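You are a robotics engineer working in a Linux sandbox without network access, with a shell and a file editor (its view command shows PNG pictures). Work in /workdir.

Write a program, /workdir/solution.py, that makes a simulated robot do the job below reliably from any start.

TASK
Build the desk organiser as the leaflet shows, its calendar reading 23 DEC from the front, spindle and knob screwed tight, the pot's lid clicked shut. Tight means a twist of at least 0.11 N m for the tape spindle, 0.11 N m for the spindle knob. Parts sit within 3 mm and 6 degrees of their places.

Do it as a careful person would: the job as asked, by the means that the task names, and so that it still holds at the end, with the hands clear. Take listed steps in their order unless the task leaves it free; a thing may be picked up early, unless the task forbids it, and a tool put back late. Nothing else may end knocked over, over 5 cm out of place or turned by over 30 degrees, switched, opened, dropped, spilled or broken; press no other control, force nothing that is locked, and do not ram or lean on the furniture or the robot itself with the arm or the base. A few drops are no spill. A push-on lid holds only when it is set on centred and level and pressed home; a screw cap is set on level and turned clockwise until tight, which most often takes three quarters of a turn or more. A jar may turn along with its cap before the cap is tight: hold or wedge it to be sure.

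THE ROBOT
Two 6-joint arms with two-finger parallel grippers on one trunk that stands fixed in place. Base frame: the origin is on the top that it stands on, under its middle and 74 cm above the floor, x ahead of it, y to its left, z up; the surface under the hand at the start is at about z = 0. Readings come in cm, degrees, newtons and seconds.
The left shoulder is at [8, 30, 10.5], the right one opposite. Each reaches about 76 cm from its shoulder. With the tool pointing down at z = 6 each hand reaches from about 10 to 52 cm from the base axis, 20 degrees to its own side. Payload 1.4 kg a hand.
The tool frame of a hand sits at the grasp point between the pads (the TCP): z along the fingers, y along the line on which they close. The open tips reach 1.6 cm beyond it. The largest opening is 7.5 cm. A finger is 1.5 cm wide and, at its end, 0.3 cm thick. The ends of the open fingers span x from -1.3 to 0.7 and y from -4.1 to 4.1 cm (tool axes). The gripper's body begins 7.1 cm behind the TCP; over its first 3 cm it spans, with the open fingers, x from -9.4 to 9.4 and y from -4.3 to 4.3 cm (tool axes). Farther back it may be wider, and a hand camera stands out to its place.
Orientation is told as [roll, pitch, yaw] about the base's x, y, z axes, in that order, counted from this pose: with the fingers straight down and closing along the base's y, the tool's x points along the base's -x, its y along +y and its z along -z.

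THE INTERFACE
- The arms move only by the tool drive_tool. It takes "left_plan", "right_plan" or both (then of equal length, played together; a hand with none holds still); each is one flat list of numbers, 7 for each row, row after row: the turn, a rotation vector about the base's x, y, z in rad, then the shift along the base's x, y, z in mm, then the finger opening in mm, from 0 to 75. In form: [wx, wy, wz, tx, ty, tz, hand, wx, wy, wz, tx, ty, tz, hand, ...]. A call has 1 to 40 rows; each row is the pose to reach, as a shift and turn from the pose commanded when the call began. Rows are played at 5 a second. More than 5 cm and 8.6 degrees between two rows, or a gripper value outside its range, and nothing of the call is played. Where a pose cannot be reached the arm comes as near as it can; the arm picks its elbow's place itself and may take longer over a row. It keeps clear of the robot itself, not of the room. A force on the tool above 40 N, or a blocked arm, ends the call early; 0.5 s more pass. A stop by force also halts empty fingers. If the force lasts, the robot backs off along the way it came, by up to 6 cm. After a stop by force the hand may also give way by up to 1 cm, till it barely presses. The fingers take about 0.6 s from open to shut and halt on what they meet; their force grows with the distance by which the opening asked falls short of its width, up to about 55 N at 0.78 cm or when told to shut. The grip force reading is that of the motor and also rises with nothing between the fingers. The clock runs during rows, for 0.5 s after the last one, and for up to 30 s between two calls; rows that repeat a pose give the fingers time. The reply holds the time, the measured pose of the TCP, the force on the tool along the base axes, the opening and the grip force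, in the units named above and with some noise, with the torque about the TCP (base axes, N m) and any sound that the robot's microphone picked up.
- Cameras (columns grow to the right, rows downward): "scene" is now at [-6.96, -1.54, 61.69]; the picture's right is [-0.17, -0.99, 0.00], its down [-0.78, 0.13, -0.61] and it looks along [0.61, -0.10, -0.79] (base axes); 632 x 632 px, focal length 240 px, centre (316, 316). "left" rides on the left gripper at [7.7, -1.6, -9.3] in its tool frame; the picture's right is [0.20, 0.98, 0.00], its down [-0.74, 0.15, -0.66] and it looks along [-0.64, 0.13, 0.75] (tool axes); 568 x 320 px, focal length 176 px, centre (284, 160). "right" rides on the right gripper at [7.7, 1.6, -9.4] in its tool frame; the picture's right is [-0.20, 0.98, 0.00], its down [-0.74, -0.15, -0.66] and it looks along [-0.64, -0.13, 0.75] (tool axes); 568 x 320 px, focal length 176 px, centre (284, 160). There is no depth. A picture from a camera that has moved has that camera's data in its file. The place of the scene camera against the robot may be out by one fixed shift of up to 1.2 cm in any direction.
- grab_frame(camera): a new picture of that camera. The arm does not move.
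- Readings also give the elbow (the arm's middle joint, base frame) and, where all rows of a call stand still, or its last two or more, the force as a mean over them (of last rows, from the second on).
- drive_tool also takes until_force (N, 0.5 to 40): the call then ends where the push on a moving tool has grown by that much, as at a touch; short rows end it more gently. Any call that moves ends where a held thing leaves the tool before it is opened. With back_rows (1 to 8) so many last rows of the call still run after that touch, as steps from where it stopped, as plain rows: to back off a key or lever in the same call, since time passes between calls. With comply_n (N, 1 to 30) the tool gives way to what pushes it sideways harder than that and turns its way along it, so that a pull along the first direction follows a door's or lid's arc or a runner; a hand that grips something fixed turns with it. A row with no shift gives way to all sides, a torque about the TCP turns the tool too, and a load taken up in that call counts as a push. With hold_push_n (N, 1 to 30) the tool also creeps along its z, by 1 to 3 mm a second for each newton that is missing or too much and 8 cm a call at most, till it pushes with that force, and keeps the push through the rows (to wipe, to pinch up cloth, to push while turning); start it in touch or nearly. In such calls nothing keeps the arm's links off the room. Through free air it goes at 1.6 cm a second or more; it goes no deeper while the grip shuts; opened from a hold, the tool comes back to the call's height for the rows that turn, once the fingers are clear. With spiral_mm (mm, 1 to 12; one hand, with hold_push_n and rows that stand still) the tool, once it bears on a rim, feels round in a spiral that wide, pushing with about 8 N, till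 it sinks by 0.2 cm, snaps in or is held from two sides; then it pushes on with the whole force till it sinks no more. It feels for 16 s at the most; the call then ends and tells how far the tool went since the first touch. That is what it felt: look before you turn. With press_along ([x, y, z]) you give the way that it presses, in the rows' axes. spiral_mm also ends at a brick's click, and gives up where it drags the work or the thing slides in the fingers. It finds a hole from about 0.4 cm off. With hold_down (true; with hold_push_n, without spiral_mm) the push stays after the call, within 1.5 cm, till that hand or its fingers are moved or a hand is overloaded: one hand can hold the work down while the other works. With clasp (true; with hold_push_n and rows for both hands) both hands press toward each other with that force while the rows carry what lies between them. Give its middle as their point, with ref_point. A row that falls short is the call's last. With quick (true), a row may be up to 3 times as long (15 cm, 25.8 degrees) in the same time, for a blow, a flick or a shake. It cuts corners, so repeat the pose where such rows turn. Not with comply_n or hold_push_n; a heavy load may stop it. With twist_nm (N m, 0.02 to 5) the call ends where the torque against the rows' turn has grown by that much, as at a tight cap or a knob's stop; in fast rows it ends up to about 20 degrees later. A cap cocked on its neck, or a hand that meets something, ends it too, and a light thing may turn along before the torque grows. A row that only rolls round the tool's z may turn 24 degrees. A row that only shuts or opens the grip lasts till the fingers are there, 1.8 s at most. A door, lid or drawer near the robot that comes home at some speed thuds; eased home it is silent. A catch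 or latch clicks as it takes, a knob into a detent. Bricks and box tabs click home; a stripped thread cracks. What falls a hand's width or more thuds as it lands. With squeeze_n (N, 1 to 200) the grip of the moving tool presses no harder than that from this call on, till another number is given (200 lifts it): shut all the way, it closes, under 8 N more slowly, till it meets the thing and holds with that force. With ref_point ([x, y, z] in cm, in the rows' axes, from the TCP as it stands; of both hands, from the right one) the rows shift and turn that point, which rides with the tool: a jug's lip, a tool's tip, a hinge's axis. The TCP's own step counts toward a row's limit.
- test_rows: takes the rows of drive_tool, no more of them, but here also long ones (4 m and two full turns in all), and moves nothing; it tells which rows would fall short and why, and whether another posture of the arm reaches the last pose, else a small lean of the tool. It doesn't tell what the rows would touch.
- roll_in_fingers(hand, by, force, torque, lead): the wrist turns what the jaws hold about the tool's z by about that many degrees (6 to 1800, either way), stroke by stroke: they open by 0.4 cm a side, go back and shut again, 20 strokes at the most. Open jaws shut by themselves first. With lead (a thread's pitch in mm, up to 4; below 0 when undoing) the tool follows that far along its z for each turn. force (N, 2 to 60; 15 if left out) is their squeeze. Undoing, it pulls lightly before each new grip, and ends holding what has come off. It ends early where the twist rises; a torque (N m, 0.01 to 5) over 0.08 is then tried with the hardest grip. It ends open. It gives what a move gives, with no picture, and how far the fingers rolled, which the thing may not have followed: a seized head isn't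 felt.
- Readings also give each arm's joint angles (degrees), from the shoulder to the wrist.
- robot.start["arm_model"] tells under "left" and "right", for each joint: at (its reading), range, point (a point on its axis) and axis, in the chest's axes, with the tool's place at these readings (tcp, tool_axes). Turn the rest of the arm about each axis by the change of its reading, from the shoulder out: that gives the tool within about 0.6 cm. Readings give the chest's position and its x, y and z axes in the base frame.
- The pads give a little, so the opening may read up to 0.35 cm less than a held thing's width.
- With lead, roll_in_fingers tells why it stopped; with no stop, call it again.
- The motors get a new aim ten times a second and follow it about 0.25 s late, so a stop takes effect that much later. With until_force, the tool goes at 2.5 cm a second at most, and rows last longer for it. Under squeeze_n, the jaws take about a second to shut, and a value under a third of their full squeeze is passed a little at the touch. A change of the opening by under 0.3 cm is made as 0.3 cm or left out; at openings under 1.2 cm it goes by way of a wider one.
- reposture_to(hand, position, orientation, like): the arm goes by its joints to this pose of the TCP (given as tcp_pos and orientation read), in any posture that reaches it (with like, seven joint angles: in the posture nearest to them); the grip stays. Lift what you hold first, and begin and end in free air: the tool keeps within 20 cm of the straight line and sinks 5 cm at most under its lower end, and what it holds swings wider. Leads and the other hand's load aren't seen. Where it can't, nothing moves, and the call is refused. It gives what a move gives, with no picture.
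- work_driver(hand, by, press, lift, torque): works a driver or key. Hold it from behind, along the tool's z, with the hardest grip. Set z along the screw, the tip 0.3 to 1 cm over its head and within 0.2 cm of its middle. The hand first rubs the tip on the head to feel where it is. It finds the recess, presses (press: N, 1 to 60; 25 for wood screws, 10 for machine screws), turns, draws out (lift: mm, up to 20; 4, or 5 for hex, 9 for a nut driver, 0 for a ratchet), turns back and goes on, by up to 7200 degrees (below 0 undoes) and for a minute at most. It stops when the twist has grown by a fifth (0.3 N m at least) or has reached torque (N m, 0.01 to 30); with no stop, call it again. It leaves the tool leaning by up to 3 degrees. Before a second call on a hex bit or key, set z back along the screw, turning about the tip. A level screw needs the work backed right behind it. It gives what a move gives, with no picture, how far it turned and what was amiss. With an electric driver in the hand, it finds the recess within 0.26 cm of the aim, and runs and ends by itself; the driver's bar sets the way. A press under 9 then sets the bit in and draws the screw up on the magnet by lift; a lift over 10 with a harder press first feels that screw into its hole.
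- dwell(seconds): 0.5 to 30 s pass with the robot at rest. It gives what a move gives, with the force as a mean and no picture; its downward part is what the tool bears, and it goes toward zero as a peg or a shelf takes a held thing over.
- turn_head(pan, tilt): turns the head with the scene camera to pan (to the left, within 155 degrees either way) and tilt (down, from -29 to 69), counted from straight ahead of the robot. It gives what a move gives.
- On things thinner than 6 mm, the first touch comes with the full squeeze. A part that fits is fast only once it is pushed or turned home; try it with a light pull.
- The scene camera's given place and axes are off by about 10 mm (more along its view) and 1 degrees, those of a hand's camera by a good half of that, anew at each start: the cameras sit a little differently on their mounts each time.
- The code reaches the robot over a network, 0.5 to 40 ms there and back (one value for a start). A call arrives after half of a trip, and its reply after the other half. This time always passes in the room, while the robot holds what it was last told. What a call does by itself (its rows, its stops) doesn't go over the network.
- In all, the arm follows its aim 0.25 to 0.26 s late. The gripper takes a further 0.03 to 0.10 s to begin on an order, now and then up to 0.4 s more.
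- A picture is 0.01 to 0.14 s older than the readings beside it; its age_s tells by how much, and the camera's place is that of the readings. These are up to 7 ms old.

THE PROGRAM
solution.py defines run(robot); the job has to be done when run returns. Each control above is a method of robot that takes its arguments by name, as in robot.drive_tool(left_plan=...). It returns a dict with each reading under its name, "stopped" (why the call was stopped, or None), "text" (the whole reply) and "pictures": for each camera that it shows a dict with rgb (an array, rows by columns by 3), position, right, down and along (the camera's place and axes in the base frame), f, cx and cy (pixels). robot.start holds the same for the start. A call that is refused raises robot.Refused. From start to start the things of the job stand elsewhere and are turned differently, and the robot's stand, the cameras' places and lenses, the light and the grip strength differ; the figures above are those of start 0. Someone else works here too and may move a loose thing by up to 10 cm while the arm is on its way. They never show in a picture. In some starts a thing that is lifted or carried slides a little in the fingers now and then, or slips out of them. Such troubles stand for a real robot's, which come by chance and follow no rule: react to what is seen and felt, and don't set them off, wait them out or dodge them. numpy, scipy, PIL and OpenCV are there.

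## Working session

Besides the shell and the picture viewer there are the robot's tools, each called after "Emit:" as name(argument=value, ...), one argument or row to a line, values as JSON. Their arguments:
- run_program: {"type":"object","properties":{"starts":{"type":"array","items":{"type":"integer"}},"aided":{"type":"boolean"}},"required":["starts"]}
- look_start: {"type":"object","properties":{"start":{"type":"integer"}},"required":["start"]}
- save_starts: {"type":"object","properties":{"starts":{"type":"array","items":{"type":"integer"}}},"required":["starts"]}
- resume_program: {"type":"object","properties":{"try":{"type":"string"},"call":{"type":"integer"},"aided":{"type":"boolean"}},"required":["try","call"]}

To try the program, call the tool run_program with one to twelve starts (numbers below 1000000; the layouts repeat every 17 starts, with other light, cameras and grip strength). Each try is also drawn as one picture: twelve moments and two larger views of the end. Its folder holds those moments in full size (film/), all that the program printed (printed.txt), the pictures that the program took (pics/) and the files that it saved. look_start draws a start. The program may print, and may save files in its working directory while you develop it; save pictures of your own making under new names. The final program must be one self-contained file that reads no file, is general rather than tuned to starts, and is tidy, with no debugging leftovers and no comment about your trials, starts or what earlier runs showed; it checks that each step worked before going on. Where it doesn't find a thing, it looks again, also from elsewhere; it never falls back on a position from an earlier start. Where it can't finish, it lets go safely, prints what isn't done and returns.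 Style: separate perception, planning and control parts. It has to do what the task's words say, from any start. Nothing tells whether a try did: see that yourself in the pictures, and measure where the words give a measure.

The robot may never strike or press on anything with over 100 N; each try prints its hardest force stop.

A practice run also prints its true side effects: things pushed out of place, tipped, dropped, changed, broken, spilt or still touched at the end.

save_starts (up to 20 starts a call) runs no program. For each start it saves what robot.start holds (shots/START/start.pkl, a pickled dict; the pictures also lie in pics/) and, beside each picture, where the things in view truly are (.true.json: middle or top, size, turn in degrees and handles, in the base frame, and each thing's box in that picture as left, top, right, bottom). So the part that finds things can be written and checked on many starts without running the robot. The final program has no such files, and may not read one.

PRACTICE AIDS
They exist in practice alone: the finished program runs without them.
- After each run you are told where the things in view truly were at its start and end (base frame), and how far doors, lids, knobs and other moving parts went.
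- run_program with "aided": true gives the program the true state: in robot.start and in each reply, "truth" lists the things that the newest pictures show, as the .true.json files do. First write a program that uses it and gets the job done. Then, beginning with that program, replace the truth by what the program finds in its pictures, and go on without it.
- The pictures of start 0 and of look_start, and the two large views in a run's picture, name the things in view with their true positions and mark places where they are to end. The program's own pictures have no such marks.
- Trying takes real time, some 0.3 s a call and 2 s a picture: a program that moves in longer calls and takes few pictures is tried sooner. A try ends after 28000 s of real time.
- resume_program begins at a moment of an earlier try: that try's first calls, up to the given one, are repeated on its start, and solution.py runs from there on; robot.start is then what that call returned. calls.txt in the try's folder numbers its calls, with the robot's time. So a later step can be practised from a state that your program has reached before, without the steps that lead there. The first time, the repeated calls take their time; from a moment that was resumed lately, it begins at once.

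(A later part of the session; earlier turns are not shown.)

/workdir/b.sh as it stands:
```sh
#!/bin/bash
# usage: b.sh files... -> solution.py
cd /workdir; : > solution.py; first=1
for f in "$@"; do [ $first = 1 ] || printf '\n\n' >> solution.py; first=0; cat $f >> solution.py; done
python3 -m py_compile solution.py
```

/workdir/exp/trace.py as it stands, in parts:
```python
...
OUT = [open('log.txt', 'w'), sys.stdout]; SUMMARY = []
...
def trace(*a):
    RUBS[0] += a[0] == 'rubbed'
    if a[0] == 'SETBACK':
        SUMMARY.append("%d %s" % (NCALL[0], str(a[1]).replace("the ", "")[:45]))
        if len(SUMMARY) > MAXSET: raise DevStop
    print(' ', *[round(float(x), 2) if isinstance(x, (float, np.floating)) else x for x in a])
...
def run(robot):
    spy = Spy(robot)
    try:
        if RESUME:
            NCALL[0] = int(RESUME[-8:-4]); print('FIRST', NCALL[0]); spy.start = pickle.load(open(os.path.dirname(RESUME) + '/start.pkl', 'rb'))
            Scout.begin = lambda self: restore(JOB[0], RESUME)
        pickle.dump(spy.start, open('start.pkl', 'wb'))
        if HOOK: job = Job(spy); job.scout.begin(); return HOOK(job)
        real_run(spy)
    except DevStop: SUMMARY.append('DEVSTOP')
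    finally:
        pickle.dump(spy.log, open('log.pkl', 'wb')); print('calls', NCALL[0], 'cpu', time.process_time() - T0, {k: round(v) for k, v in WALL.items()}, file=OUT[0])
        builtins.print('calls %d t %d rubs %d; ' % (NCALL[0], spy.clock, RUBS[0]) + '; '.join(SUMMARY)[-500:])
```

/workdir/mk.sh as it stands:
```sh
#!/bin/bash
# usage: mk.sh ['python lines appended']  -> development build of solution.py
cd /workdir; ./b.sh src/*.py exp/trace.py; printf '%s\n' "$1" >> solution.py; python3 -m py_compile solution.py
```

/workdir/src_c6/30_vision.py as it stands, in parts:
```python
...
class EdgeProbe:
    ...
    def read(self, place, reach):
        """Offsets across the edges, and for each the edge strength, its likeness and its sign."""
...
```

Emit:
run_program(
  starts=[34,52,37,38,39,40,41,43,44,48,54,69],
)

```text
start 34: the program crashed; ended at 5 s after 3 calls; force stops 0; side effects: none; picture: runs/018_start34/film.png
truly, at the start (base frame, cm): organiser base middle [28.4, -18.3, 1.5], turned -89.0 degrees; letter divider middle [34.8, 32.1, 2.9], turned -94.0 degrees; letter divider middle [23.7, 33.0, 3.7], turned -94.0 degrees; letter divider middle [40.4, 31.7, 4.4], turned -94.0 degrees; letter divider middle [29.2, 32.5, 5.2], turned -94.0 degrees; pencil cup middle [39.3, -48.5, 5.3], turned 90.0 degrees; pencil cup middle [42.1, -60.5, 4.6], turned 132.0 degrees; pencil cup middle [39.3, -40.5, 3.8], turned 90.0 degrees; date cube middle [40.3, -12.2, 1.8], turned -155.0 degrees; date cube middle [30.5, 19.4, 3.4], turned -4.0 degrees; month bar middle [23.1, 20.0, 3.1], turned -94.0 degrees; clip pot middle [31.5, -39.2, 2.4], turned 90.0 degrees; tape roll middle [20.5, -54.0, 1.6], turned -178.0 degrees; tape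 roll middle [21.1, -43.1, 1.6], turned 99.0 degrees; tape roll middle [29.9, -65.0, 0.8], turned -1.0 degrees; clip pot lid middle [31.5, -45.4, 2.1], turned 90.0 degrees
truly, at the end (base frame, cm): organiser base middle [28.4, -18.3, 1.5], turned -89.0 degrees; letter divider middle [34.8, 32.1, 2.9], turned -94.0 degrees; letter divider middle [23.7, 33.0, 3.7], turned -94.0 degrees; letter divider middle [40.4, 31.7, 4.4], turned -94.0 degrees; letter divider middle [29.2, 32.5, 5.2], turned -94.0 degrees; pencil cup middle [39.3, -48.5, 5.3], turned 90.0 degrees; pencil cup middle [42.1, -60.5, 4.6], turned 132.0 degrees; pencil cup middle [39.3, -40.5, 3.8], turned 90.0 degrees; date cube middle [40.3, -12.2, 1.8], turned -155.0 degrees; date cube middle [30.5, 19.4, 3.4], turned -4.0 degrees; month bar middle [23.1, 20.0, 3.1], turned -94.0 degrees; clip pot middle [31.5, -39.2, 2.4], turned 90.0 degrees; tape roll middle [20.5, -54.0, 1.6], turned -178.0 degrees; tape roll middle [21.1, -43.1, 1.6], turned 99.0 degrees; tape roll middle [29.9, -65.0, 0.8], turned -1.0 degrees; clip pot lid middle [31.5, -45.4, 2.1], turned 90.0 degrees
calls 3 t 4 rubs 0; 
Traceback (most recent call last):
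  File "solution.py", line 2453, in run
    real_run(spy)
    ~~~~~~~~^^^^^
  File "solution.py", line 2364, in run
    step()
    ~~~~^^
  File "solution.py", line 1989, in begin
    self.take(side)
    ~~~~~~~~~^^^^^^
  File "solution.py", line 1971, in take
    return self.world.see(camera, self.robot.grab_frame(camera=camera)["pictures"][camera], things)
                                  ~~~~~~~~~~~~~~~~~~~~~^^^^^^^^^^^^^^^
  File "solution.py", line 2431, in call
    if name == 'grab_frame' and JOB[0]: snapshot(JOB[0], 'pre')
                                        ~~~~~~~~^^^^^^^^^^^^^^^
  File "solution.py", line 2402, in snapshot
    w = job.world; S = dict(cov=w.belief.covariance, busy=job.scout.busy, world={k: getattr(w, k) for k in ('mounts', 'whites', 'searched', 'looks')}, members=[], arms={s: (a.command, a.opening) for s, a in job.arms.items()})
                                                                                    ~~~~~~~^^^^^^
AttributeError: 'World' object has no attribute 'searched'. Did you mean: 'search'?

start 52: the program crashed; ended at 5 s after 3 calls; force stops 0; side effects: none; picture: runs/018_start52/film.png
truly, at the start (base frame, cm): organiser base middle [27.5, -17.0, 1.5], turned -90.0 degrees; letter divider middle [34.3, 32.0, 2.9], turned -90.0 degrees; letter divider middle [23.1, 32.0, 3.7], turned -90.0 degrees; letter divider middle [39.9, 32.0, 4.4], turned -90.0 degrees; letter divider middle [28.7, 32.0, 5.2], turned -90.0 degrees; pencil cup middle [49.7, -57.4, 2.4], turned 86.0 degrees; pencil cup middle [21.2, -59.7, 4.6], turned 95.0 degrees; pencil cup middle [39.3, -34.9, 3.6], turned -65.0 degrees; date cube middle [43.1, 8.7, 1.8], turned 159.0 degrees; date cube middle [31.0, 19.0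, 3.4], turned 0.0 degrees; month bar middle [23.5, 19.0, 3.1], turned -90.0 degrees; clip pot middle [31.5, -39.2, 2.4], turned 90.0 degrees; tape roll middle [43.4, -64.8, 0.8], turned 67.0 degrees; tape roll middle [23.7, -40.5, 1.6], turned 90.0 degrees; tape roll middle [40.1, -48.4, 1.6], turned 90.0 degrees; clip pot lid middle [31.5, -45.4, 2.1], turned 90.0 degrees
truly, at the end (base frame, cm): organiser base middle [27.5, -17.0, 1.5], turned -90.0 degrees; letter divider middle [34.3, 32.0, 2.9], turned -90.0 degrees; letter divider middle [23.1, 32.0, 3.7], turned -90.0 degrees; letter divider middle [39.9, 32.0, 4.4], turned -90.0 degrees; letter divider middle [28.7, 32.0, 5.2], turned -90.0 degrees; pencil cup middle [49.7, -57.4, 2.4], turned 86.0 degrees; pencil cup middle [21.2, -59.7, 4.6], turned 95.0 degrees; pencil cup middle [39.3, -34.9, 3.6], turned -65.0 degrees; date cube middle [43.1, 8.7, 1.8], turned 159.0 degrees; date cube middle [31.0, 19.0, 3.4], turned 0.0 degrees; month bar middle [23.5, 19.0, 3.1], turned -90.0 degrees; clip pot middle [31.5, -39.2, 2.4], turned 90.0 degrees; tape roll middle [43.4, -64.8, 0.8], turned 67.0 degrees; tape roll middle [23.7, -40.5, 1.6], turned 90.0 degrees; tape roll middle [40.1, -48.4, 1.6], turned 90.0 degrees; clip pot lid middle [31.5, -45.4, 2.1], turned 90.0 degrees
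calls 3 t 4 rubs 0; 
Traceback (most recent call last):
  File "solution.py", line 2453, in run
    real_run(spy)
    ~~~~~~~~^^^^^
  File "solution.py", line 2364, in run
    step()
    ~~~~^^
  File "solution.py", line 1989, in begin
    self.take(side)
    ~~~~~~~~~^^^^^^
  File "solution.py", line 1971, in take
    return self.world.see(camera, self.robot.grab_frame(camera=camera)["pictures"][camera], things)
                                  ~~~~~~~~~~~~~~~~~~~~~^^^^^^^^^^^^^^^
  File "solution.py", line 2431, in call
    if name == 'grab_frame' and JOB[0]: snapshot(JOB[0], 'pre')
                                        ~~~~~~~~^^^^^^^^^^^^^^^
  File "solution.py", line 2402, in snapshot
    w = job.world; S = dict(cov=w.belief.covariance, busy=job.scout.busy, world={k: getattr(w, k) for k in ('mounts', 'whites', 'searched', 'looks')}, members=[], arms={s: (a.command, a.opening) for s, a in job.arms.items()})
                                                                                    ~~~~~~~^^^^^^
AttributeError: 'World' object has no attribute 'searched'. Did you mean: 'search'?

start 37: the program crashed; ended at 5 s after 3 calls; force stops 0; side effects: none; picture: runs/018_start37/film.png
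truly, at the start (base frame, cm): organiser base middle [30.3, -16.2, 1.5], turned -93.0 degrees; letter divider middle [34.3, 32.0, 2.9], turned -90.0 degrees; letter divider middle [23.1, 32.0, 3.7], turned -90.0 degrees; letter divider middle [39.9, 32.0, 4.4], turned -90.0 degrees; letter divider middle [28.7, 32.0, 5.2], turned -90.0 degrees; pencil cup middle [48.3, -54.4, 2.4], turned -91.0 degrees; pencil cup middle [27.2, -66.8, 3.8], turned -57.0 degrees; pencil cup middle [38.5, -40.8, 3.8], turned 87.0 degrees; date cube middle [46.6, 20.1, 1.8], turned 124.0 degrees; date cube middle [31.0, 19.0, 3.4], turned 0.0 degrees; month bar middle [23.5, 19.0, 3.1], turned -90.0 degrees; clip pot middle [30.8, -39.1, 2.4], turned 87.0 degrees; tape roll middle [22.0, -55.9, 1.6], turned 87.0 degrees; tape roll middle [21.0, -39.5, 1.6], turned -94.0 degrees; tape roll middle [42.2, -58.3, 1.3], turned -104.0 degrees; clip pot lid middle [30.4, -45.3, 2.1], turned 87.0 degrees
truly, at the end (base frame, cm): organiser base middle [30.3, -16.2, 1.5], turned -93.0 degrees; letter divider middle [34.3, 32.0, 2.9], turned -90.0 degrees; letter divider middle [23.1, 32.0, 3.7], turned -90.0 degrees; letter divider middle [39.9, 32.0, 4.4], turned -90.0 degrees; letter divider middle [28.7, 32.0, 5.2], turned -90.0 degrees; pencil cup middle [48.3, -54.4, 2.4], turned -91.0 degrees; pencil cup middle [27.2, -66.8, 3.8], turned -57.0 degrees; pencil cup middle [38.5, -40.8, 3.8], turned 87.0 degrees; date cube middle [46.6, 20.1, 1.8], turned 124.0 degrees; date cube middle [31.0, 19.0, 3.4], turned 0.0 degrees; month bar middle [23.5, 19.0, 3.1], turned -90.0 degrees; clip pot middle [30.8, -39.1, 2.4], turned 87.0 degrees; tape roll middle [22.0, -55.9, 1.6], turned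 87.0 degrees; tape roll middle [21.0, -39.5, 1.6], turned -94.0 degrees; tape roll middle [42.2, -58.3, 1.3], turned -104.0 degrees; clip pot lid middle [30.4, -45.3, 2.1], turned 87.0 degrees
calls 3 t 4 rubs 0; 
Traceback (most recent call last):
  File "solution.py", line 2453, in run
    real_run(spy)
    ~~~~~~~~^^^^^
  File "solution.py", line 2364, in run
    step()
    ~~~~^^
  File "solution.py", line 1989, in begin
    self.take(side)
    ~~~~~~~~~^^^^^^
  File "solution.py", line 1971, in take
    return self.world.see(camera, self.robot.grab_frame(camera=camera)["pictures"][camera], things)
                                  ~~~~~~~~~~~~~~~~~~~~~^^^^^^^^^^^^^^^
  File "solution.py", line 2431, in call
    if name == 'grab_frame' and JOB[0]: snapshot(JOB[0], 'pre')
                                        ~~~~~~~~^^^^^^^^^^^^^^^
  File "solution.py", line 2402, in snapshot
    w = job.world; S = dict(cov=w.belief.covariance, busy=job.scout.busy, world={k: getattr(w, k) for k in ('mounts', 'whites', 'searched', 'looks')}, members=[], arms={s: (a.command, a.opening) for s, a in job.arms.items()})
                                                                                    ~~~~~~~^^^^^^
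AttributeError: 'World' object has no attribute 'searched'. Did you mean: 'search'?

start 38: the program crashed; ended at 5 s after 3 calls; force stops 0; side effects: none; picture: runs/018_start38/film.png
truly, at the start (base frame, cm): organiser base middle [29.3, -18.0, 1.5], turned -88.0 degrees; letter divider middle [32.0, 33.2, 2.9], turned -85.0 degrees; letter divider middle [20.8, 32.3, 3.7], turned -85.0 degrees; letter divider middle [37.6, 33.7, 4.4], turned -85.0 degrees; letter divider middle [26.4, 32.8, 5.2], turned -85.0 degrees; pencil cup middle [22.2, -55.3, 5.3], turned -133.0 degrees; pencil cup middle [41.8, -48.2, 4.6], turned 97.0 degrees; pencil cup middle [40.5, -39.1, 3.8], turned 79.0 degrees; date cube middle [45.4, 14.3, 1.8], turned 82.0 degrees; date cube middle [29.7, 20.0, 3.4], turned 5.0 degrees; month bar middle [22.2, 19.4, 3.1], turned -85.0 degrees; clip pot middle [31.5, -39.2, 2.4], turned 90.0 degrees; tape roll middle [36.6, -65.7, 0.8], turned -26.0 degrees; tape roll middle [20.7, -45.0, 1.6], turned 103.0 degrees; tape roll middle [25.2, -65.2, 0.8], turned -152.0 degrees; clip pot lid middle [31.5, -45.4, 2.1], turned 90.0 degrees
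truly, at the end (base frame, cm): organiser base middle [29.3, -18.0, 1.5], turned -88.0 degrees; letter divider middle [32.0, 33.2, 2.9], turned -85.0 degrees; letter divider middle [20.8, 32.3, 3.7], turned -85.0 degrees; letter divider middle [37.6, 33.7, 4.4], turned -85.0 degrees; letter divider middle [26.4, 32.8, 5.2], turned -85.0 degrees; pencil cup middle [22.2, -55.3, 5.3], turned -133.0 degrees; pencil cup middle [41.8, -48.2, 4.6], turned 97.0 degrees; pencil cup middle [40.5, -39.1, 3.8], turned 79.0 degrees; date cube middle [45.4, 14.3, 1.8], turned 82.0 degrees; date cube middle [29.7, 20.0, 3.4], turned 5.0 degrees; month bar middle [22.2, 19.4, 3.1], turned -85.0 degrees; clip pot middle [31.5, -39.2, 2.4], turned 90.0 degrees; tape roll middle [36.6, -65.7, 0.8], turned -26.0 degrees; tape roll middle [20.7, -45.0, 1.6], turned 103.0 degrees; tape roll middle [25.2, -65.2, 0.8], turned -152.0 degrees; clip pot lid middle [31.5, -45.4, 2.1], turned 90.0 degrees
calls 3 t 4 rubs 0; 
Traceback (most recent call last):
  File "solution.py", line 2453, in run
    real_run(spy)
    ~~~~~~~~^^^^^
  File "solution.py", line 2364, in run
    step()
    ~~~~^^
  File "solution.py", line 1989, in begin
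    self.take(side)
    ~~~~~~~~~^^^^^^
  File "solution.py", line 1971, in take
    return self.world.see(camera, self.robot.grab_frame(camera=camera)["pictures"][camera], things)
                                  ~~~~~~~~~~~~~~~~~~~~~^^^^^^^^^^^^^^^
  File "solution.py", line 2431, in call
    if name == 'grab_frame' and JOB[0]: snapshot(JOB[0], 'pre')
                                        ~~~~~~~~^^^^^^^^^^^^^^^
  File "solution.py", line 2402, in snapshot
    w = job.world; S = dict(cov=w.belief.covariance, busy=job.scout.busy, world={k: getattr(w, k) for k in ('mounts', 'whites', 'searched', 'looks')}, members=[], arms={s: (a.command, a.opening) for s, a in job.arms.items()})
                                                                                    ~~~~~~~^^^^^^
AttributeError: 'World' object has no attribute 'searched'. Did you mean: 'search'?

start 39: the program crashed; ended at 5 s after 3 calls; force stops 0; side effects: none; picture: runs/018_start39/film.png
truly, at the start (base frame, cm): organiser base middle [31.0, -16.0, 1.5], turned -83.0 degrees; letter divider middle [32.7, 32.7, 2.9], turned -88.0 degrees; letter divider middle [21.5, 32.4, 3.7], turned -88.0 degrees; letter divider middle [38.3, 32.9, 4.4], turned -88.0 degrees; letter divider middle [27.1, 32.6, 5.2], turned -88.0 degrees; pencil cup middle [21.2, -55.0, 5.3], turned -9.0 degrees; pencil cup middle [39.4, -52.0, 4.6], turned 158.0 degrees; pencil cup middle [37.6, -38.8, 3.8], turned 108.0 degrees; date cube middle [36.6, 25.1, 3.4], turned 96.0 degrees; date cube middle [29.8, 19.6, 3.4], turned 2.0 degrees; month bar middle [22.3, 19.4, 3.1], turned -88.0 degrees; clip pot middle [28.3, -38.9, 2.4], turned 90.0 degrees; tape roll middle [20.4, -65.8, 0.8],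 turned -42.0 degrees; tape roll middle [20.1, -48.3, 1.6], turned 178.0 degrees; tape roll middle [38.9, -65.1, 0.8], turned 131.0 degrees; clip pot lid middle [28.3, -45.1, 2.1], turned 90.0 degrees
truly, at the end (base frame, cm): organiser base middle [31.0, -16.0, 1.5], turned -83.0 degrees; letter divider middle [32.7, 32.7, 2.9], turned -88.0 degrees; letter divider middle [21.5, 32.4, 3.7], turned -88.0 degrees; letter divider middle [38.3, 32.9, 4.4], turned -88.0 degrees; letter divider middle [27.1, 32.6, 5.2], turned -88.0 degrees; pencil cup middle [21.2, -55.0, 5.3], turned -9.0 degrees; pencil cup middle [39.4, -52.0, 4.6], turned 158.0 degrees; pencil cup middle [37.6, -38.8, 3.8], turned 108.0 degrees; date cube middle [36.6, 25.1, 3.4], turned 96.0 degrees; date cube middle [29.8, 19.6, 3.4], turned 2.0 degrees; month bar middle [22.3, 19.4, 3.1], turned -88.0 degrees; clip pot middle [28.3, -38.9, 2.4], turned 90.0 degrees; tape roll middle [20.4, -65.8, 0.8], turned -42.0 degrees; tape roll middle [20.1, -48.3, 1.6], turned 178.0 degrees; tape roll middle [38.9, -65.1, 0.8], turned 131.0 degrees; clip pot lid middle [28.3, -45.1, 2.1], turned 90.0 degrees
calls 3 t 4 rubs 0; 
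Traceback (most recent call last):
  File "solution.py", line 2453, in run
    real_run(spy)
    ~~~~~~~~^^^^^
  File "solution.py", line 2364, in run
    step()
    ~~~~^^
  File "solution.py", line 1989, in begin
    self.take(side)
    ~~~~~~~~~^^^^^^
  File "solution.py", line 1971, in take
    return self.world.see(camera, self.robot.grab_frame(camera=camera)["pictures"][camera], things)
                                  ~~~~~~~~~~~~~~~~~~~~~^^^^^^^^^^^^^^^
  File "solution.py", line 2431, in call
    if name == 'grab_frame' and JOB[0]: snapshot(JOB[0], 'pre')
                                        ~~~~~~~~^^^^^^^^^^^^^^^
  File "solution.py", line 2402, in snapshot
    w = job.world; S = dict(cov=w.belief.covariance, busy=job.scout.busy, world={k: getattr(w, k) for k in ('mounts', 'whites', 'searched', 'looks')}, members=[], arms={s: (a.command, a.opening) for s, a in job.arms.items()})
                                                                                    ~~~~~~~^^^^^^
AttributeError: 'World' object has no attribute 'searched'. Did you mean: 'search'?

start 40: the program crashed; ended at 5 s after 3 calls; force stops 0; side effects: none; picture: runs/018_start40/film.png
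truly, at the start (base frame, cm): organiser base middle [29.8, -17.6, 1.5], turned -86.0 degrees; letter divider middle [33.6, 32.2, 2.9], turned -90.0 degrees; letter divider middle [22.4, 32.2, 3.7], turned -90.0 degrees; letter divider middle [39.2, 32.3, 4.4], turned -90.0 degrees; letter divider middle [28.0, 32.2, 5.2], turned -90.0 degrees; pencil cup middle [25.9, -64.6, 4.5], turned -34.0 degrees; pencil cup middle [44.8, -59.7, 4.2], turned -138.0 degrees; pencil cup middle [42.8, -34.3, 3.5], turned -71.0 degrees; date cube middle [49.3, 21.6, 1.8], turned -63.0 degrees; date cube middle [30.4, 19.2, 3.4], turned 0.0 degrees; month bar middle [22.9, 19.2, 3.1], turned -90.0 degrees; clip pot middle [31.5, -39.2, 2.4], turned 90.0 degrees; tape roll middle [23.9, -48.5, 1.6], turned 57.0 degrees; tape roll middle [40.8, -47.8, 1.6], turned 42.0 degrees; clip pot lid middle [31.5, -45.4, 2.1], turned 90.0 degrees; tape spindle middle [31.5, -51.6, 3.8], turned 90.0 degrees
truly, at the end (base frame, cm): organiser base middle [29.8, -17.6, 1.5], turned -86.0 degrees; letter divider middle [33.6, 32.2, 2.9], turned -90.0 degrees; letter divider middle [22.4, 32.2, 3.7], turned -90.0 degrees; letter divider middle [39.2, 32.3, 4.4], turned -90.0 degrees; letter divider middle [28.0, 32.2, 5.2], turned -90.0 degrees; pencil cup middle [25.9, -64.6, 4.5], turned -34.0 degrees; pencil cup middle [44.8, -59.7, 4.2], turned -138.0 degrees; pencil cup middle [42.8, -34.3, 3.5], turned -71.0 degrees; date cube middle [49.3, 21.6, 1.8], turned -63.0 degrees; date cube middle [30.4, 19.2, 3.4], turned 0.0 degrees; month bar middle [22.9, 19.2, 3.1], turned -90.0 degrees; clip pot middle [31.5, -39.2, 2.4], turned 90.0 degrees; tape roll middle [23.9, -48.5, 1.6], turned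 57.0 degrees; tape roll middle [40.8, -47.8, 1.6], turned 42.0 degrees; clip pot lid middle [31.5, -45.4, 2.1], turned 90.0 degrees; tape spindle middle [31.5, -51.6, 3.8], turned 90.0 degrees
calls 3 t 4 rubs 0; 
Traceback (most recent call last):
  File "solution.py", line 2453, in run
    real_run(spy)
    ~~~~~~~~^^^^^
  File "solution.py", line 2364, in run
    step()
    ~~~~^^
  File "solution.py", line 1989, in begin
    self.take(side)
    ~~~~~~~~~^^^^^^
  File "solution.py", line 1971, in take
    return self.world.see(camera, self.robot.grab_frame(camera=camera)["pictures"][camera], things)
                                  ~~~~~~~~~~~~~~~~~~~~~^^^^^^^^^^^^^^^
  File "solution.py", line 2431, in call
    if name == 'grab_frame' and JOB[0]: snapshot(JOB[0], 'pre')
                                        ~~~~~~~~^^^^^^^^^^^^^^^
  File "solution.py", line 2402, in snapshot
    w = job.world; S = dict(cov=w.belief.covariance, busy=job.scout.busy, world={k: getattr(w, k) for k in ('mounts', 'whites', 'searched', 'looks')}, members=[], arms={s: (a.command, a.opening) for s, a in job.arms.items()})
                                                                                    ~~~~~~~^^^^^^
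AttributeError: 'World' object has no attribute 'searched'. Did you mean: 'search'?

start 41: the program crashed; ended at 5 s after 3 calls; force stops 0; side effects: none; picture: runs/018_start41/film.png
truly, at the start (base frame, cm): organiser base middle [26.2, -15.9, 1.5], turned -96.0 degrees; letter divider middle [29.3, 32.0, 2.9], turned -90.0 degrees; letter divider middle [18.1, 32.0, 3.7], turned -90.0 degrees; letter divider middle [34.9, 32.0, 4.4], turned -90.0 degrees; letter divider middle [23.7, 32.0, 5.2], turned -90.0 degrees; pencil cup middle [32.4, -48.0, 5.3], turned 90.0 degrees; pencil cup middle [32.5, -40.0, 3.8], turned 90.0 degrees; date cube middle [42.6, 25.0, 1.8], turned 57.0 degrees; date cube middle [26.0, 19.0, 3.4], turned 0.0 degrees; month bar middle [18.5, 19.0, 3.1], turned -90.0 degrees; clip pot middle [24.7, -38.7, 2.4], turned 90.0 degrees; tape roll middle [19.1, -65.7, 0.8], turned -166.0 degrees; tape roll middle [29.1, -65.8, 0.8], turned 123.0 degrees; tape roll middle [16.0, -46.6, 1.6], turned -177.0 degrees; clip pot lid middle [24.6, -44.9, 2.1], turned 90.0 degrees; tape spindle middle [24.6, -51.1, 3.8], turned 90.0 degrees
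truly, at the end (base frame, cm): organiser base middle [26.2, -15.9, 1.5], turned -96.0 degrees; letter divider middle [29.3, 32.0, 2.9], turned -90.0 degrees; letter divider middle [18.1, 32.0, 3.7], turned -90.0 degrees; letter divider middle [34.9, 32.0, 4.4], turned -90.0 degrees; letter divider middle [23.7, 32.0, 5.2], turned -90.0 degrees; pencil cup middle [32.4, -48.0, 5.3], turned 90.0 degrees; pencil cup middle [32.5, -40.0, 3.8], turned 90.0 degrees; date cube middle [42.6, 25.0, 1.8], turned 57.0 degrees; date cube middle [26.0, 19.0, 3.4], turned 0.0 degrees; month bar middle [18.5, 19.0, 3.1], turned -90.0 degrees; clip pot middle [24.7, -38.7, 2.4], turned 90.0 degrees; tape roll middle [19.1, -65.7, 0.8], turned -166.0 degrees; tape roll middle [29.1, -65.8, 0.8], turned 123.0 degrees; tape roll middle [16.0, -46.6, 1.6], turned -177.0 degrees; clip pot lid middle [24.6, -44.9, 2.1], turned 90.0 degrees; tape spindle middle [24.6, -51.1, 3.8], turned 90.0 degrees
calls 3 t 4 rubs 0; 
Traceback (most recent call last):
  File "solution.py", line 2453, in run
    real_run(spy)
    ~~~~~~~~^^^^^
  File "solution.py", line 2364, in run
    step()
    ~~~~^^
  File "solution.py", line 1989, in begin
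    self.take(side)
    ~~~~~~~~~^^^^^^
  File "solution.py", line 1971, in take
    return self.world.see(camera, self.robot.grab_frame(camera=camera)["pictures"][camera], things)
                                  ~~~~~~~~~~~~~~~~~~~~~^^^^^^^^^^^^^^^
  File "solution.py", line 2431, in call
    if name == 'grab_frame' and JOB[0]: snapshot(JOB[0], 'pre')
                                        ~~~~~~~~^^^^^^^^^^^^^^^
  File "solution.py", line 2402, in snapshot
    w = job.world; S = dict(cov=w.belief.covariance, busy=job.scout.busy, world={k: getattr(w, k) for k in ('mounts', 'whites', 'searched', 'looks')}, members=[], arms={s: (a.command, a.opening) for s, a in job.arms.items()})
                                                                                    ~~~~~~~^^^^^^
AttributeError: 'World' object has no attribute 'searched'. Did you mean: 'search'?

start 43: the program crashed; ended at 5 s after 3 calls; force stops 0; side effects: none; picture: runs/018_start43/film.png
truly, at the start (base frame, cm): organiser base middle [29.3, -16.4, 1.5], turned -94.0 degrees; letter divider middle [34.3, 32.0, 2.9], turned -90.0 degrees; letter divider middle [23.1, 32.0, 3.7], turned -90.0 degrees; letter divider middle [39.9, 32.0, 4.4], turned -90.0 degrees; letter divider middle [28.7, 32.0, 5.2], turned -90.0 degrees; pencil cup middle [38.1, -65.5, 4.5], turned 124.0 degrees; pencil cup middle [29.9, -66.0, 3.8], turned 9.0 degrees; pencil cup middle [23.3, -38.4, 3.8], turned 42.0 degrees; date cube middle [42.3, 16.1, 3.4], turned -9.0 degrees; date cube middle [31.0, 19.0, 3.4], turned 0.0 degrees; month bar middle [23.5, 19.0, 3.1], turned -90.0 degrees; clip pot middle [31.5, -39.2, 2.4], turned 90.0 degrees; tape roll middle [40.1, -52.6, 1.6], turned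 170.0 degrees; tape roll middle [21.3, -64.8, 0.8], turned 155.0 degrees; tape roll middle [20.2, -49.7, 1.6], turned -116.0 degrees; clip pot lid middle [31.5, -45.4, 2.1], turned 90.0 degrees
truly, at the end (base frame, cm): organiser base middle [29.3, -16.4, 1.5], turned -94.0 degrees; letter divider middle [34.3, 32.0, 2.9], turned -90.0 degrees; letter divider middle [23.1, 32.0, 3.7], turned -90.0 degrees; letter divider middle [39.9, 32.0, 4.4], turned -90.0 degrees; letter divider middle [28.7, 32.0, 5.2], turned -90.0 degrees; pencil cup middle [38.1, -65.5, 4.5], turned 124.0 degrees; pencil cup middle [29.9, -66.0, 3.8], turned 9.0 degrees; pencil cup middle [23.3, -38.4, 3.8], turned 42.0 degrees; date cube middle [42.3, 16.1, 3.4], turned -9.0 degrees; date cube middle [31.0, 19.0, 3.4], turned 0.0 degrees; month bar middle [23.5, 19.0, 3.1], turned -90.0 degrees; clip pot middle [31.5, -39.2, 2.4], turned 90.0 degrees; tape roll middle [40.1, -52.6, 1.6], turned 170.0 degrees; tape roll middle [21.3, -64.8, 0.8], turned 155.0 degrees; tape roll middle [20.2, -49.7, 1.6], turned -116.0 degrees; clip pot lid middle [31.5, -45.4, 2.1], turned 90.0 degrees
calls 3 t 4 rubs 0; 
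Traceback (most recent call last):
  File "solution.py", line 2453, in run
    real_run(spy)
    ~~~~~~~~^^^^^
  File "solution.py", line 2364, in run
    step()
    ~~~~^^
  File "solution.py", line 1989, in begin
    self.take(side)
    ~~~~~~~~~^^^^^^
  File "solution.py", line 1971, in take
    return self.world.see(camera, self.robot.grab_frame(camera=camera)["pictures"][camera], things)
                                  ~~~~~~~~~~~~~~~~~~~~~^^^^^^^^^^^^^^^
  File "solution.py", line 2431, in call
    if name == 'grab_frame' and JOB[0]: snapshot(JOB[0], 'pre')
                                        ~~~~~~~~^^^^^^^^^^^^^^^
  File "solution.py", line 2402, in snapshot
    w = job.world; S = dict(cov=w.belief.covariance, busy=job.scout.busy, world={k: getattr(w, k) for k in ('mounts', 'whites', 'searched', 'looks')}, members=[], arms={s: (a.command, a.opening) for s, a in job.arms.items()})
                                                                                    ~~~~~~~^^^^^^
AttributeError: 'World' object has no attribute 'searched'. Did you mean: 'search'?

start 44: the program crashed; ended at 5 s after 3 calls; force stops 0; side effects: none; picture: runs/018_start44/film.png
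truly, at the start (base frame, cm): organiser base middle [28.5, -18.0, 1.5], turned -90.0 degrees; letter divider middle [32.8, 32.0, 2.9], turned -91.0 degrees; letter divider middle [21.6, 32.2, 3.7], turned -91.0 degrees; letter divider middle [38.4, 31.9, 4.4], turned -91.0 degrees; letter divider middle [27.2, 32.1, 5.2], turned -91.0 degrees; pencil cup middle [39.6, -46.8, 5.3], turned -74.0 degrees; pencil cup middle [45.6, -57.8, 4.1], turned 78.0 degrees; pencil cup middle [44.1, -39.0, 3.6], turned 146.0 degrees; date cube middle [39.6, -9.2, 1.8], turned -112.0 degrees; date cube middle [29.2, 19.1, 3.4], turned -1.0 degrees; month bar middle [21.7, 19.2, 3.1], turned -91.0 degrees; clip pot middle [31.5, -39.2, 2.4], turned 90.0 degrees; tape roll middle [45.0, -65.6, 0.8], turned -147.0 degrees; tape roll middle [23.7, -40.5, 1.6], turned 90.0 degrees; tape roll middle [24.7, -57.8, 1.6], turned 17.0 degrees; clip pot lid middle [31.5, -45.4, 2.1], turned 90.0 degrees
truly, at the end (base frame, cm): organiser base middle [28.5, -18.0, 1.5], turned -90.0 degrees; letter divider middle [32.8, 32.0, 2.9], turned -91.0 degrees; letter divider middle [21.6, 32.2, 3.7], turned -91.0 degrees; letter divider middle [38.4, 31.9, 4.4], turned -91.0 degrees; letter divider middle [27.2, 32.1, 5.2], turned -91.0 degrees; pencil cup middle [39.6, -46.8, 5.3], turned -74.0 degrees; pencil cup middle [45.6, -57.8, 4.1], turned 78.0 degrees; pencil cup middle [44.1, -39.0, 3.6], turned 146.0 degrees; date cube middle [39.6, -9.2, 1.8], turned -112.0 degrees; date cube middle [29.2, 19.1, 3.4], turned -1.0 degrees; month bar middle [21.7, 19.2, 3.1], turned -91.0 degrees; clip pot middle [31.5, -39.2, 2.4], turned 90.0 degrees; tape roll middle [45.0, -65.6, 0.8], turned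 -147.0 degrees; tape roll middle [23.7, -40.5, 1.6], turned 90.0 degrees; tape roll middle [24.7, -57.8, 1.6], turned 17.0 degrees; clip pot lid middle [31.5, -45.4, 2.1], turned 90.0 degrees
calls 3 t 4 rubs 0; 
Traceback (most recent call last):
  File "solution.py", line 2453, in run
    real_run(spy)
    ~~~~~~~~^^^^^
  File "solution.py", line 2364, in run
    step()
    ~~~~^^
  File "solution.py", line 1989, in begin
    self.take(side)
    ~~~~~~~~~^^^^^^
  File "solution.py", line 1971, in take
    return self.world.see(camera, self.robot.grab_frame(camera=camera)["pictures"][camera], things)
                                  ~~~~~~~~~~~~~~~~~~~~~^^^^^^^^^^^^^^^
  File "solution.py", line 2431, in call
    if name == 'grab_frame' and JOB[0]: snapshot(JOB[0], 'pre')
                                        ~~~~~~~~^^^^^^^^^^^^^^^
  File "solution.py", line 2402, in snapshot
    w = job.world; S = dict(cov=w.belief.covariance, busy=job.scout.busy, world={k: getattr(w, k) for k in ('mounts', 'whites', 'searched', 'looks')}, members=[], arms={s: (a.command, a.opening) for s, a in job.arms.items()})
                                                                                    ~~~~~~~^^^^^^
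AttributeError: 'World' object has no attribute 'searched'. Did you mean: 'search'?

start 48: the program crashed; ended at 5 s after 3 calls; force stops 0; side effects: none; picture: runs/018_start48/film.png
truly, at the start (base frame, cm): organiser base middle [30.5, -17.4, 1.5], turned -90.0 degrees; letter divider middle [34.3, 32.0, 2.9], turned -90.0 degrees; letter divider middle [23.1, 32.0, 3.7], turned -90.0 degrees; letter divider middle [39.9, 32.0, 4.4], turned -90.0 degrees; letter divider middle [28.7, 32.0, 5.2], turned -90.0 degrees; pencil cup middle [39.3, -48.5, 5.3], turned 90.0 degrees; pencil cup middle [40.3, -63.1, 4.2], turned 158.0 degrees; pencil cup middle [42.4, -36.8, 3.8], turned -95.0 degrees; date cube middle [16.0, 15.1, 1.8], turned 35.0 degrees; date cube middle [31.0, 19.0, 3.4], turned 0.0 degrees; month bar middle [23.5, 19.0, 3.1], turned -90.0 degrees; clip pot middle [31.5, -39.2, 2.4], turned 90.0 degrees; tape roll middle [22.6, -66.3, 0.8], turned -32.0 degrees; tape roll middle [24.3, -38.8, 1.6], turned -53.0 degrees; tape roll middle [20.7, -50.1, 1.6], turned 61.0 degrees; clip pot lid middle [31.5, -45.4, 2.1], turned 90.0 degrees
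truly, at the end (base frame, cm): organiser base middle [30.5, -17.4, 1.5], turned -90.0 degrees; letter divider middle [34.3, 32.0, 2.9], turned -90.0 degrees; letter divider middle [23.1, 32.0, 3.7], turned -90.0 degrees; letter divider middle [39.9, 32.0, 4.4], turned -90.0 degrees; letter divider middle [28.7, 32.0, 5.2], turned -90.0 degrees; pencil cup middle [39.3, -48.5, 5.3], turned 90.0 degrees; pencil cup middle [40.3, -63.1, 4.2], turned 158.0 degrees; pencil cup middle [42.4, -36.8, 3.8], turned -95.0 degrees; date cube middle [16.0, 15.1, 1.8], turned 35.0 degrees; date cube middle [31.0, 19.0, 3.4], turned 0.0 degrees; month bar middle [23.5, 19.0, 3.1], turned -90.0 degrees; clip pot middle [31.5, -39.2, 2.4], turned 90.0 degrees; tape roll middle [22.6, -66.3, 0.8], turned -32.0 degrees; tape roll middle [24.3, -38.8, 1.6], turned -53.0 degrees; tape roll middle [20.7, -50.1, 1.6], turned 61.0 degrees; clip pot lid middle [31.5, -45.4, 2.1], turned 90.0 degrees
calls 3 t 4 rubs 0; 
Traceback (most recent call last):
  File "solution.py", line 2453, in run
    real_run(spy)
    ~~~~~~~~^^^^^
  File "solution.py", line 2364, in run
    step()
    ~~~~^^
  File "solution.py", line 1989, in begin
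    self.take(side)
    ~~~~~~~~~^^^^^^
  File "solution.py", line 1971, in take
    return self.world.see(camera, self.robot.grab_frame(camera=camera)["pictures"][camera], things)
                                  ~~~~~~~~~~~~~~~~~~~~~^^^^^^^^^^^^^^^
  File "solution.py", line 2431, in call
    if name == 'grab_frame' and JOB[0]: snapshot(JOB[0], 'pre')
                                        ~~~~~~~~^^^^^^^^^^^^^^^
  File "solution.py", line 2402, in snapshot
    w = job.world; S = dict(cov=w.belief.covariance, busy=job.scout.busy, world={k: getattr(w, k) for k in ('mounts', 'whites', 'searched', 'looks')}, members=[], arms={s: (a.command, a.opening) for s, a in job.arms.items()})
                                                                                    ~~~~~~~^^^^^^
AttributeError: 'World' object has no attribute 'searched'. Did you mean: 'search'?

start 54: the program crashed; ended at 5 s after 3 calls; force stops 0; side effects: none; picture: runs/018_start54/film.png
truly, at the start (base frame, cm): organiser base middle [30.3, -16.2, 1.5], turned -93.0 degrees; letter divider middle [34.3, 32.0, 2.9], turned -90.0 degrees; letter divider middle [23.1, 32.0, 3.7], turned -90.0 degrees; letter divider middle [39.9, 32.0, 4.4], turned -90.0 degrees; letter divider middle [28.7, 32.0, 5.2], turned -90.0 degrees; pencil cup middle [48.3, -54.4, 2.4], turned -91.0 degrees; pencil cup middle [27.2, -66.8, 3.8], turned -57.0 degrees; pencil cup middle [38.5, -40.8, 3.8], turned 87.0 degrees; date cube middle [46.6, 20.1, 1.8], turned 124.0 degrees; date cube middle [31.0, 19.0, 3.4], turned 0.0 degrees; month bar middle [23.5, 19.0, 3.1], turned -90.0 degrees; clip pot middle [30.8, -39.1, 2.4], turned 87.0 degrees; tape roll middle [22.0, -55.9, 1.6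], turned 87.0 degrees; tape roll middle [21.0, -39.5, 1.6], turned -94.0 degrees; tape roll middle [42.2, -58.3, 1.3], turned -104.0 degrees; clip pot lid middle [30.4, -45.3, 2.1], turned 87.0 degrees
truly, at the end (base frame, cm): organiser base middle [30.3, -16.2, 1.5], turned -93.0 degrees; letter divider middle [34.3, 32.0, 2.9], turned -90.0 degrees; letter divider middle [23.1, 32.0, 3.7], turned -90.0 degrees; letter divider middle [39.9, 32.0, 4.4], turned -90.0 degrees; letter divider middle [28.7, 32.0, 5.2], turned -90.0 degrees; pencil cup middle [48.3, -54.4, 2.4], turned -91.0 degrees; pencil cup middle [27.2, -66.8, 3.8], turned -57.0 degrees; pencil cup middle [38.5, -40.8, 3.8], turned 87.0 degrees; date cube middle [46.6, 20.1, 1.8], turned 124.0 degrees; date cube middle [31.0, 19.0, 3.4], turned 0.0 degrees; month bar middle [23.5, 19.0, 3.1], turned -90.0 degrees; clip pot middle [30.8, -39.1, 2.4], turned 87.0 degrees; tape roll middle [22.0, -55.9, 1.6], turned 87.0 degrees; tape roll middle [21.0, -39.5, 1.6], turned -94.0 degrees; tape roll middle [42.2, -58.3, 1.3], turned -104.0 degrees; clip pot lid middle [30.4, -45.3, 2.1], turned 87.0 degrees
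calls 3 t 5 rubs 0; 
Traceback (most recent call last):
  File "solution.py", line 2453, in run
    real_run(spy)
    ~~~~~~~~^^^^^
  File "solution.py", line 2364, in run
    step()
    ~~~~^^
  File "solution.py", line 1989, in begin
    self.take(side)
    ~~~~~~~~~^^^^^^
  File "solution.py", line 1971, in take
    return self.world.see(camera, self.robot.grab_frame(camera=camera)["pictures"][camera], things)
                                  ~~~~~~~~~~~~~~~~~~~~~^^^^^^^^^^^^^^^
  File "solution.py", line 2431, in call
    if name == 'grab_frame' and JOB[0]: snapshot(JOB[0], 'pre')
                                        ~~~~~~~~^^^^^^^^^^^^^^^
  File "solution.py", line 2402, in snapshot
    w = job.world; S = dict(cov=w.belief.covariance, busy=job.scout.busy, world={k: getattr(w, k) for k in ('mounts', 'whites', 'searched', 'looks')}, members=[], arms={s: (a.command, a.opening) for s, a in job.arms.items()})
                                                                                    ~~~~~~~^^^^^^
AttributeError: 'World' object has no attribute 'searched'. Did you mean: 'search'?

start 69: the program crashed; ended at 5 s after 3 calls; force stops 0; side effects: none; picture: runs/018_start69/film.png
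truly, at the start (base frame, cm): organiser base middle [27.5, -17.0, 1.5], turned -90.0 degrees; letter divider middle [34.3, 32.0, 2.9], turned -90.0 degrees; letter divider middle [23.1, 32.0, 3.7], turned -90.0 degrees; letter divider middle [39.9, 32.0, 4.4], turned -90.0 degrees; letter divider middle [28.7, 32.0, 5.2], turned -90.0 degrees; pencil cup middle [49.7, -57.4, 2.4], turned 86.0 degrees; pencil cup middle [21.2, -59.7, 4.6], turned 95.0 degrees; pencil cup middle [39.3, -34.9, 3.6], turned -65.0 degrees; date cube middle [43.1, 8.7, 1.8], turned 159.0 degrees; date cube middle [31.0, 19.0, 3.4], turned 0.0 degrees; month bar middle [23.5, 19.0, 3.1], turned -90.0 degrees; clip pot middle [31.5, -39.2, 2.4], turned 90.0 degrees; tape roll middle [43.4, -64.8, 0.8], turned 67.0 degrees; tape roll middle [23.7, -40.5, 1.6], turned 90.0 degrees; tape roll middle [40.1, -48.4, 1.6], turned 90.0 degrees; clip pot lid middle [31.5, -45.4, 2.1], turned 90.0 degrees
truly, at the end (base frame, cm): organiser base middle [27.5, -17.0, 1.5], turned -90.0 degrees; letter divider middle [34.3, 32.0, 2.9], turned -90.0 degrees; letter divider middle [23.1, 32.0, 3.7], turned -90.0 degrees; letter divider middle [39.9, 32.0, 4.4], turned -90.0 degrees; letter divider middle [28.7, 32.0, 5.2], turned -90.0 degrees; pencil cup middle [49.7, -57.4, 2.4], turned 86.0 degrees; pencil cup middle [21.2, -59.7, 4.6], turned 95.0 degrees; pencil cup middle [39.3, -34.9, 3.6], turned -65.0 degrees; date cube middle [43.1, 8.7, 1.8], turned 159.0 degrees; date cube middle [31.0, 19.0, 3.4], turned 0.0 degrees; month bar middle [23.5, 19.0, 3.1], turned -90.0 degrees; clip pot middle [31.5, -39.2, 2.4], turned 90.0 degrees; tape roll middle [43.4, -64.8, 0.8], turned 67.0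 degrees; tape roll middle [23.7, -40.5, 1.6], turned 90.0 degrees; tape roll middle [40.1, -48.4, 1.6], turned 90.0 degrees; clip pot lid middle [31.5, -45.4, 2.1], turned 90.0 degrees
calls 3 t 4 rubs 0; 
Traceback (most recent call last):
  File "solution.py", line 2453, in run
    real_run(spy)
    ~~~~~~~~^^^^^
  File "solution.py", line 2364, in run
    step()
    ~~~~^^
  File "solution.py", line 1989, in begin
    self.take(side)
    ~~~~~~~~~^^^^^^
  File "solution.py", line 1971, in take
    return self.world.see(camera, self.robot.grab_frame(camera=camera)["pictures"][camera], things)
                                  ~~~~~~~~~~~~~~~~~~~~~^^^^^^^^^^^^^^^
  File "solution.py", line 2431, in call
    if name == 'grab_frame' and JOB[0]: snapshot(JOB[0], 'pre')
                                        ~~~~~~~~^^^^^^^^^^^^^^^
  File "solution.py", line 2402, in snapshot
    w = job.world; S = dict(cov=w.belief.covariance, busy=job.scout.busy, world={k: getattr(w, k) for k in ('mounts', 'whites', 'searched', 'looks')}, members=[], arms={s: (a.command, a.opening) for s, a in job.arms.items()})
                                                                                    ~~~~~~~^^^^^^
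AttributeError: 'World' object has no attribute 'searched'. Did you mean: 'search'?
```

```bash
cd /workdir; python3 - <<'E'
s=open('exp/trace.py').read()
s=s.replace("('mounts', 'whites', 'searched', 'looks')","('mounts', 'whites', 'looks')")
s=s.replace("    except DevStop: SUMMARY.append('DEVSTOP')\n","    except DevStop: SUMMARY.append('DEVSTOP')\n    except Exception as e:\n        import traceback; traceback.print_exc(file=OUT[0]); SUMMARY.append('EXCEPTION %r' % e)\n")
open('exp/trace.py','w').write(s)
E
rm -rf runs/018*; ./mk.sh 'CLOCK=200; MAXSET=14'
```

```text
(no output)
```

Emit:
run_program(
  starts=[41],
)

```text
start 41: the program ran to its end; ended at 206 s after 87 calls; force stops 0; side effects: none; picture: runs/019_start41/film.png
truly, at the start (base frame, cm): organiser base middle [26.2, -15.9, 1.5], turned -96.0 degrees; letter divider middle [29.3, 32.0, 2.9], turned -90.0 degrees; letter divider middle [18.1, 32.0, 3.7], turned -90.0 degrees; letter divider middle [34.9, 32.0, 4.4], turned -90.0 degrees; letter divider middle [23.7, 32.0, 5.2], turned -90.0 degrees; pencil cup middle [32.4, -48.0, 5.3], turned 90.0 degrees; pencil cup middle [32.5, -40.0, 3.8], turned 90.0 degrees; date cube middle [42.6, 25.0, 1.8], turned 57.0 degrees; date cube middle [26.0, 19.0, 3.4], turned 0.0 degrees; month bar middle [18.5, 19.0, 3.1], turned -90.0 degrees; clip pot middle [24.7, -38.7, 2.4], turned 90.0 degrees; tape roll middle [19.1, -65.7, 0.8], turned -166.0 degrees; tape roll middle [29.1, -65.8, 0.8], turned 123.0 degrees; tape roll middle [16.0, -46.6, 1.6], turned -177.0 degrees; clip pot lid middle [24.6, -44.9, 2.1], turned 90.0 degrees; tape spindle middle [24.6, -51.1, 3.8], turned 90.0 degrees
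truly, at the end (base frame, cm): organiser base middle [25.7, -16.2, 1.5], turned -97.0 degrees; letter divider middle [29.3, 32.0, 2.9], turned -90.0 degrees; letter divider middle [18.1, 32.0, 3.7], turned -90.0 degrees; letter divider middle [34.9, 32.0, 4.4], turned -90.0 degrees; letter divider middle [23.7, 32.0, 5.2], turned -90.0 degrees; pencil cup middle [31.0, -53.3, 5.3], turned 88.0 degrees; pencil cup middle [17.0, -38.3, 4.6], turned -50.0 degrees; pencil cup middle [32.5, -40.0, 3.8], turned 90.0 degrees; date cube middle [42.6, 25.0, 1.8], turned 57.0 degrees; date cube middle [26.0, 19.0, 3.4], turned 0.0 degrees; month bar middle [18.5, 19.0, 3.1], turned -90.0 degrees; clip pot middle [24.7, -38.7, 2.4], turned 90.0 degrees; tape roll middle [19.1, -65.7, 0.8], turned -166.0 degrees; tape roll middle [29.1, -65.8, 0.8], turned 123.0 degrees; tape roll middle [16.0, -46.6, 1.6], turned -177.0 degrees; clip pot lid middle [24.6, -44.9, 2.1], turned 90.0 degrees
calls 87 t 206 rubs 0; DEVSTOP
```

```bash
cd /workdir; grep -v "look\|settle" runs/019_start41/log.txt | tail -32 | cut -c1-200; ./mk.sh 'CLOCK=2600; MAXSET=14'
```

```text
  gripped 2.48 2.6
  grasped None
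  merits [0.74]
  held True True [ 0.04  0.02  0.   -0.02 -0.46  0.  ] [-0.21 -0.19  2.98]
  lead [0. 0. 0.]
  held True True [ 0.05  0.02  0.02 -0.11 -0.48 -0.  ] [-0.03  0.09  1.35]
  probe 0.8 [ 0.02 -0.03  0.58]
  held True True [ 0.06  0.02  0.03 -0.04 -0.66  0.  ] [ 0.03 -0.06  0.63]
  down True [ 0.03 -0.06  0.63]
  turned 4.7 True -20.84
  stroke True [ 0.01 -0.01  0.65] [ 26.08 -16.69   0.  ] -96.12
  turned 104.63 True -17.65
  stroke True [ 0.01 -0.01  0.62] [ 26.06 -16.7    0.  ] -96.19
  turned 104.58 True -18.31
  stroke True [ 0.02 -0.01  0.59] [ 25.98 -16.66   0.01] -96.49
  turned 99.84 True -22.39
  stroke True [ 0.02 -0.01  0.56] [ 25.94 -16.69   0.01] -96.55
  turned 99.72 True -22.93
  stroke True [ 0.02 -0.01  0.53] [ 25.93 -16.71   0.01] -96.58
  turned 105.08 True -19.44
  stroke True [ 0.02 -0.01  0.51] [ 25.84 -16.77   0.01] -96.47
  turned 99.75 True -23.59
  stroke True [ 0.02 -0.01  0.48] [ 25.77 -16.81   0.01] -96.63
  turned 99.48 True -24.24
  stroke True [ 0.02 -0.01  0.45] [ 25.75 -16.82   0.01] -96.64
  turned 94.71 True -24.6
  stroke True [ 0.03 -0.01  0.43] [ 25.73 -16.86   0.01] -96.7
  turned 99.99 True -20.78
  stroke True [ 0.03 -0.01  0.4 ] [ 25.66 -16.88   0.01] -96.93
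  turned 94.93 True -24.94
  stroke True [ 0.03 -0.01  0.37] [ 25.64 -16.91   0.01] -96.99
calls 87 cpu 11.460672145 {'drive_tool': 370, 'grab_frame': 25}
```

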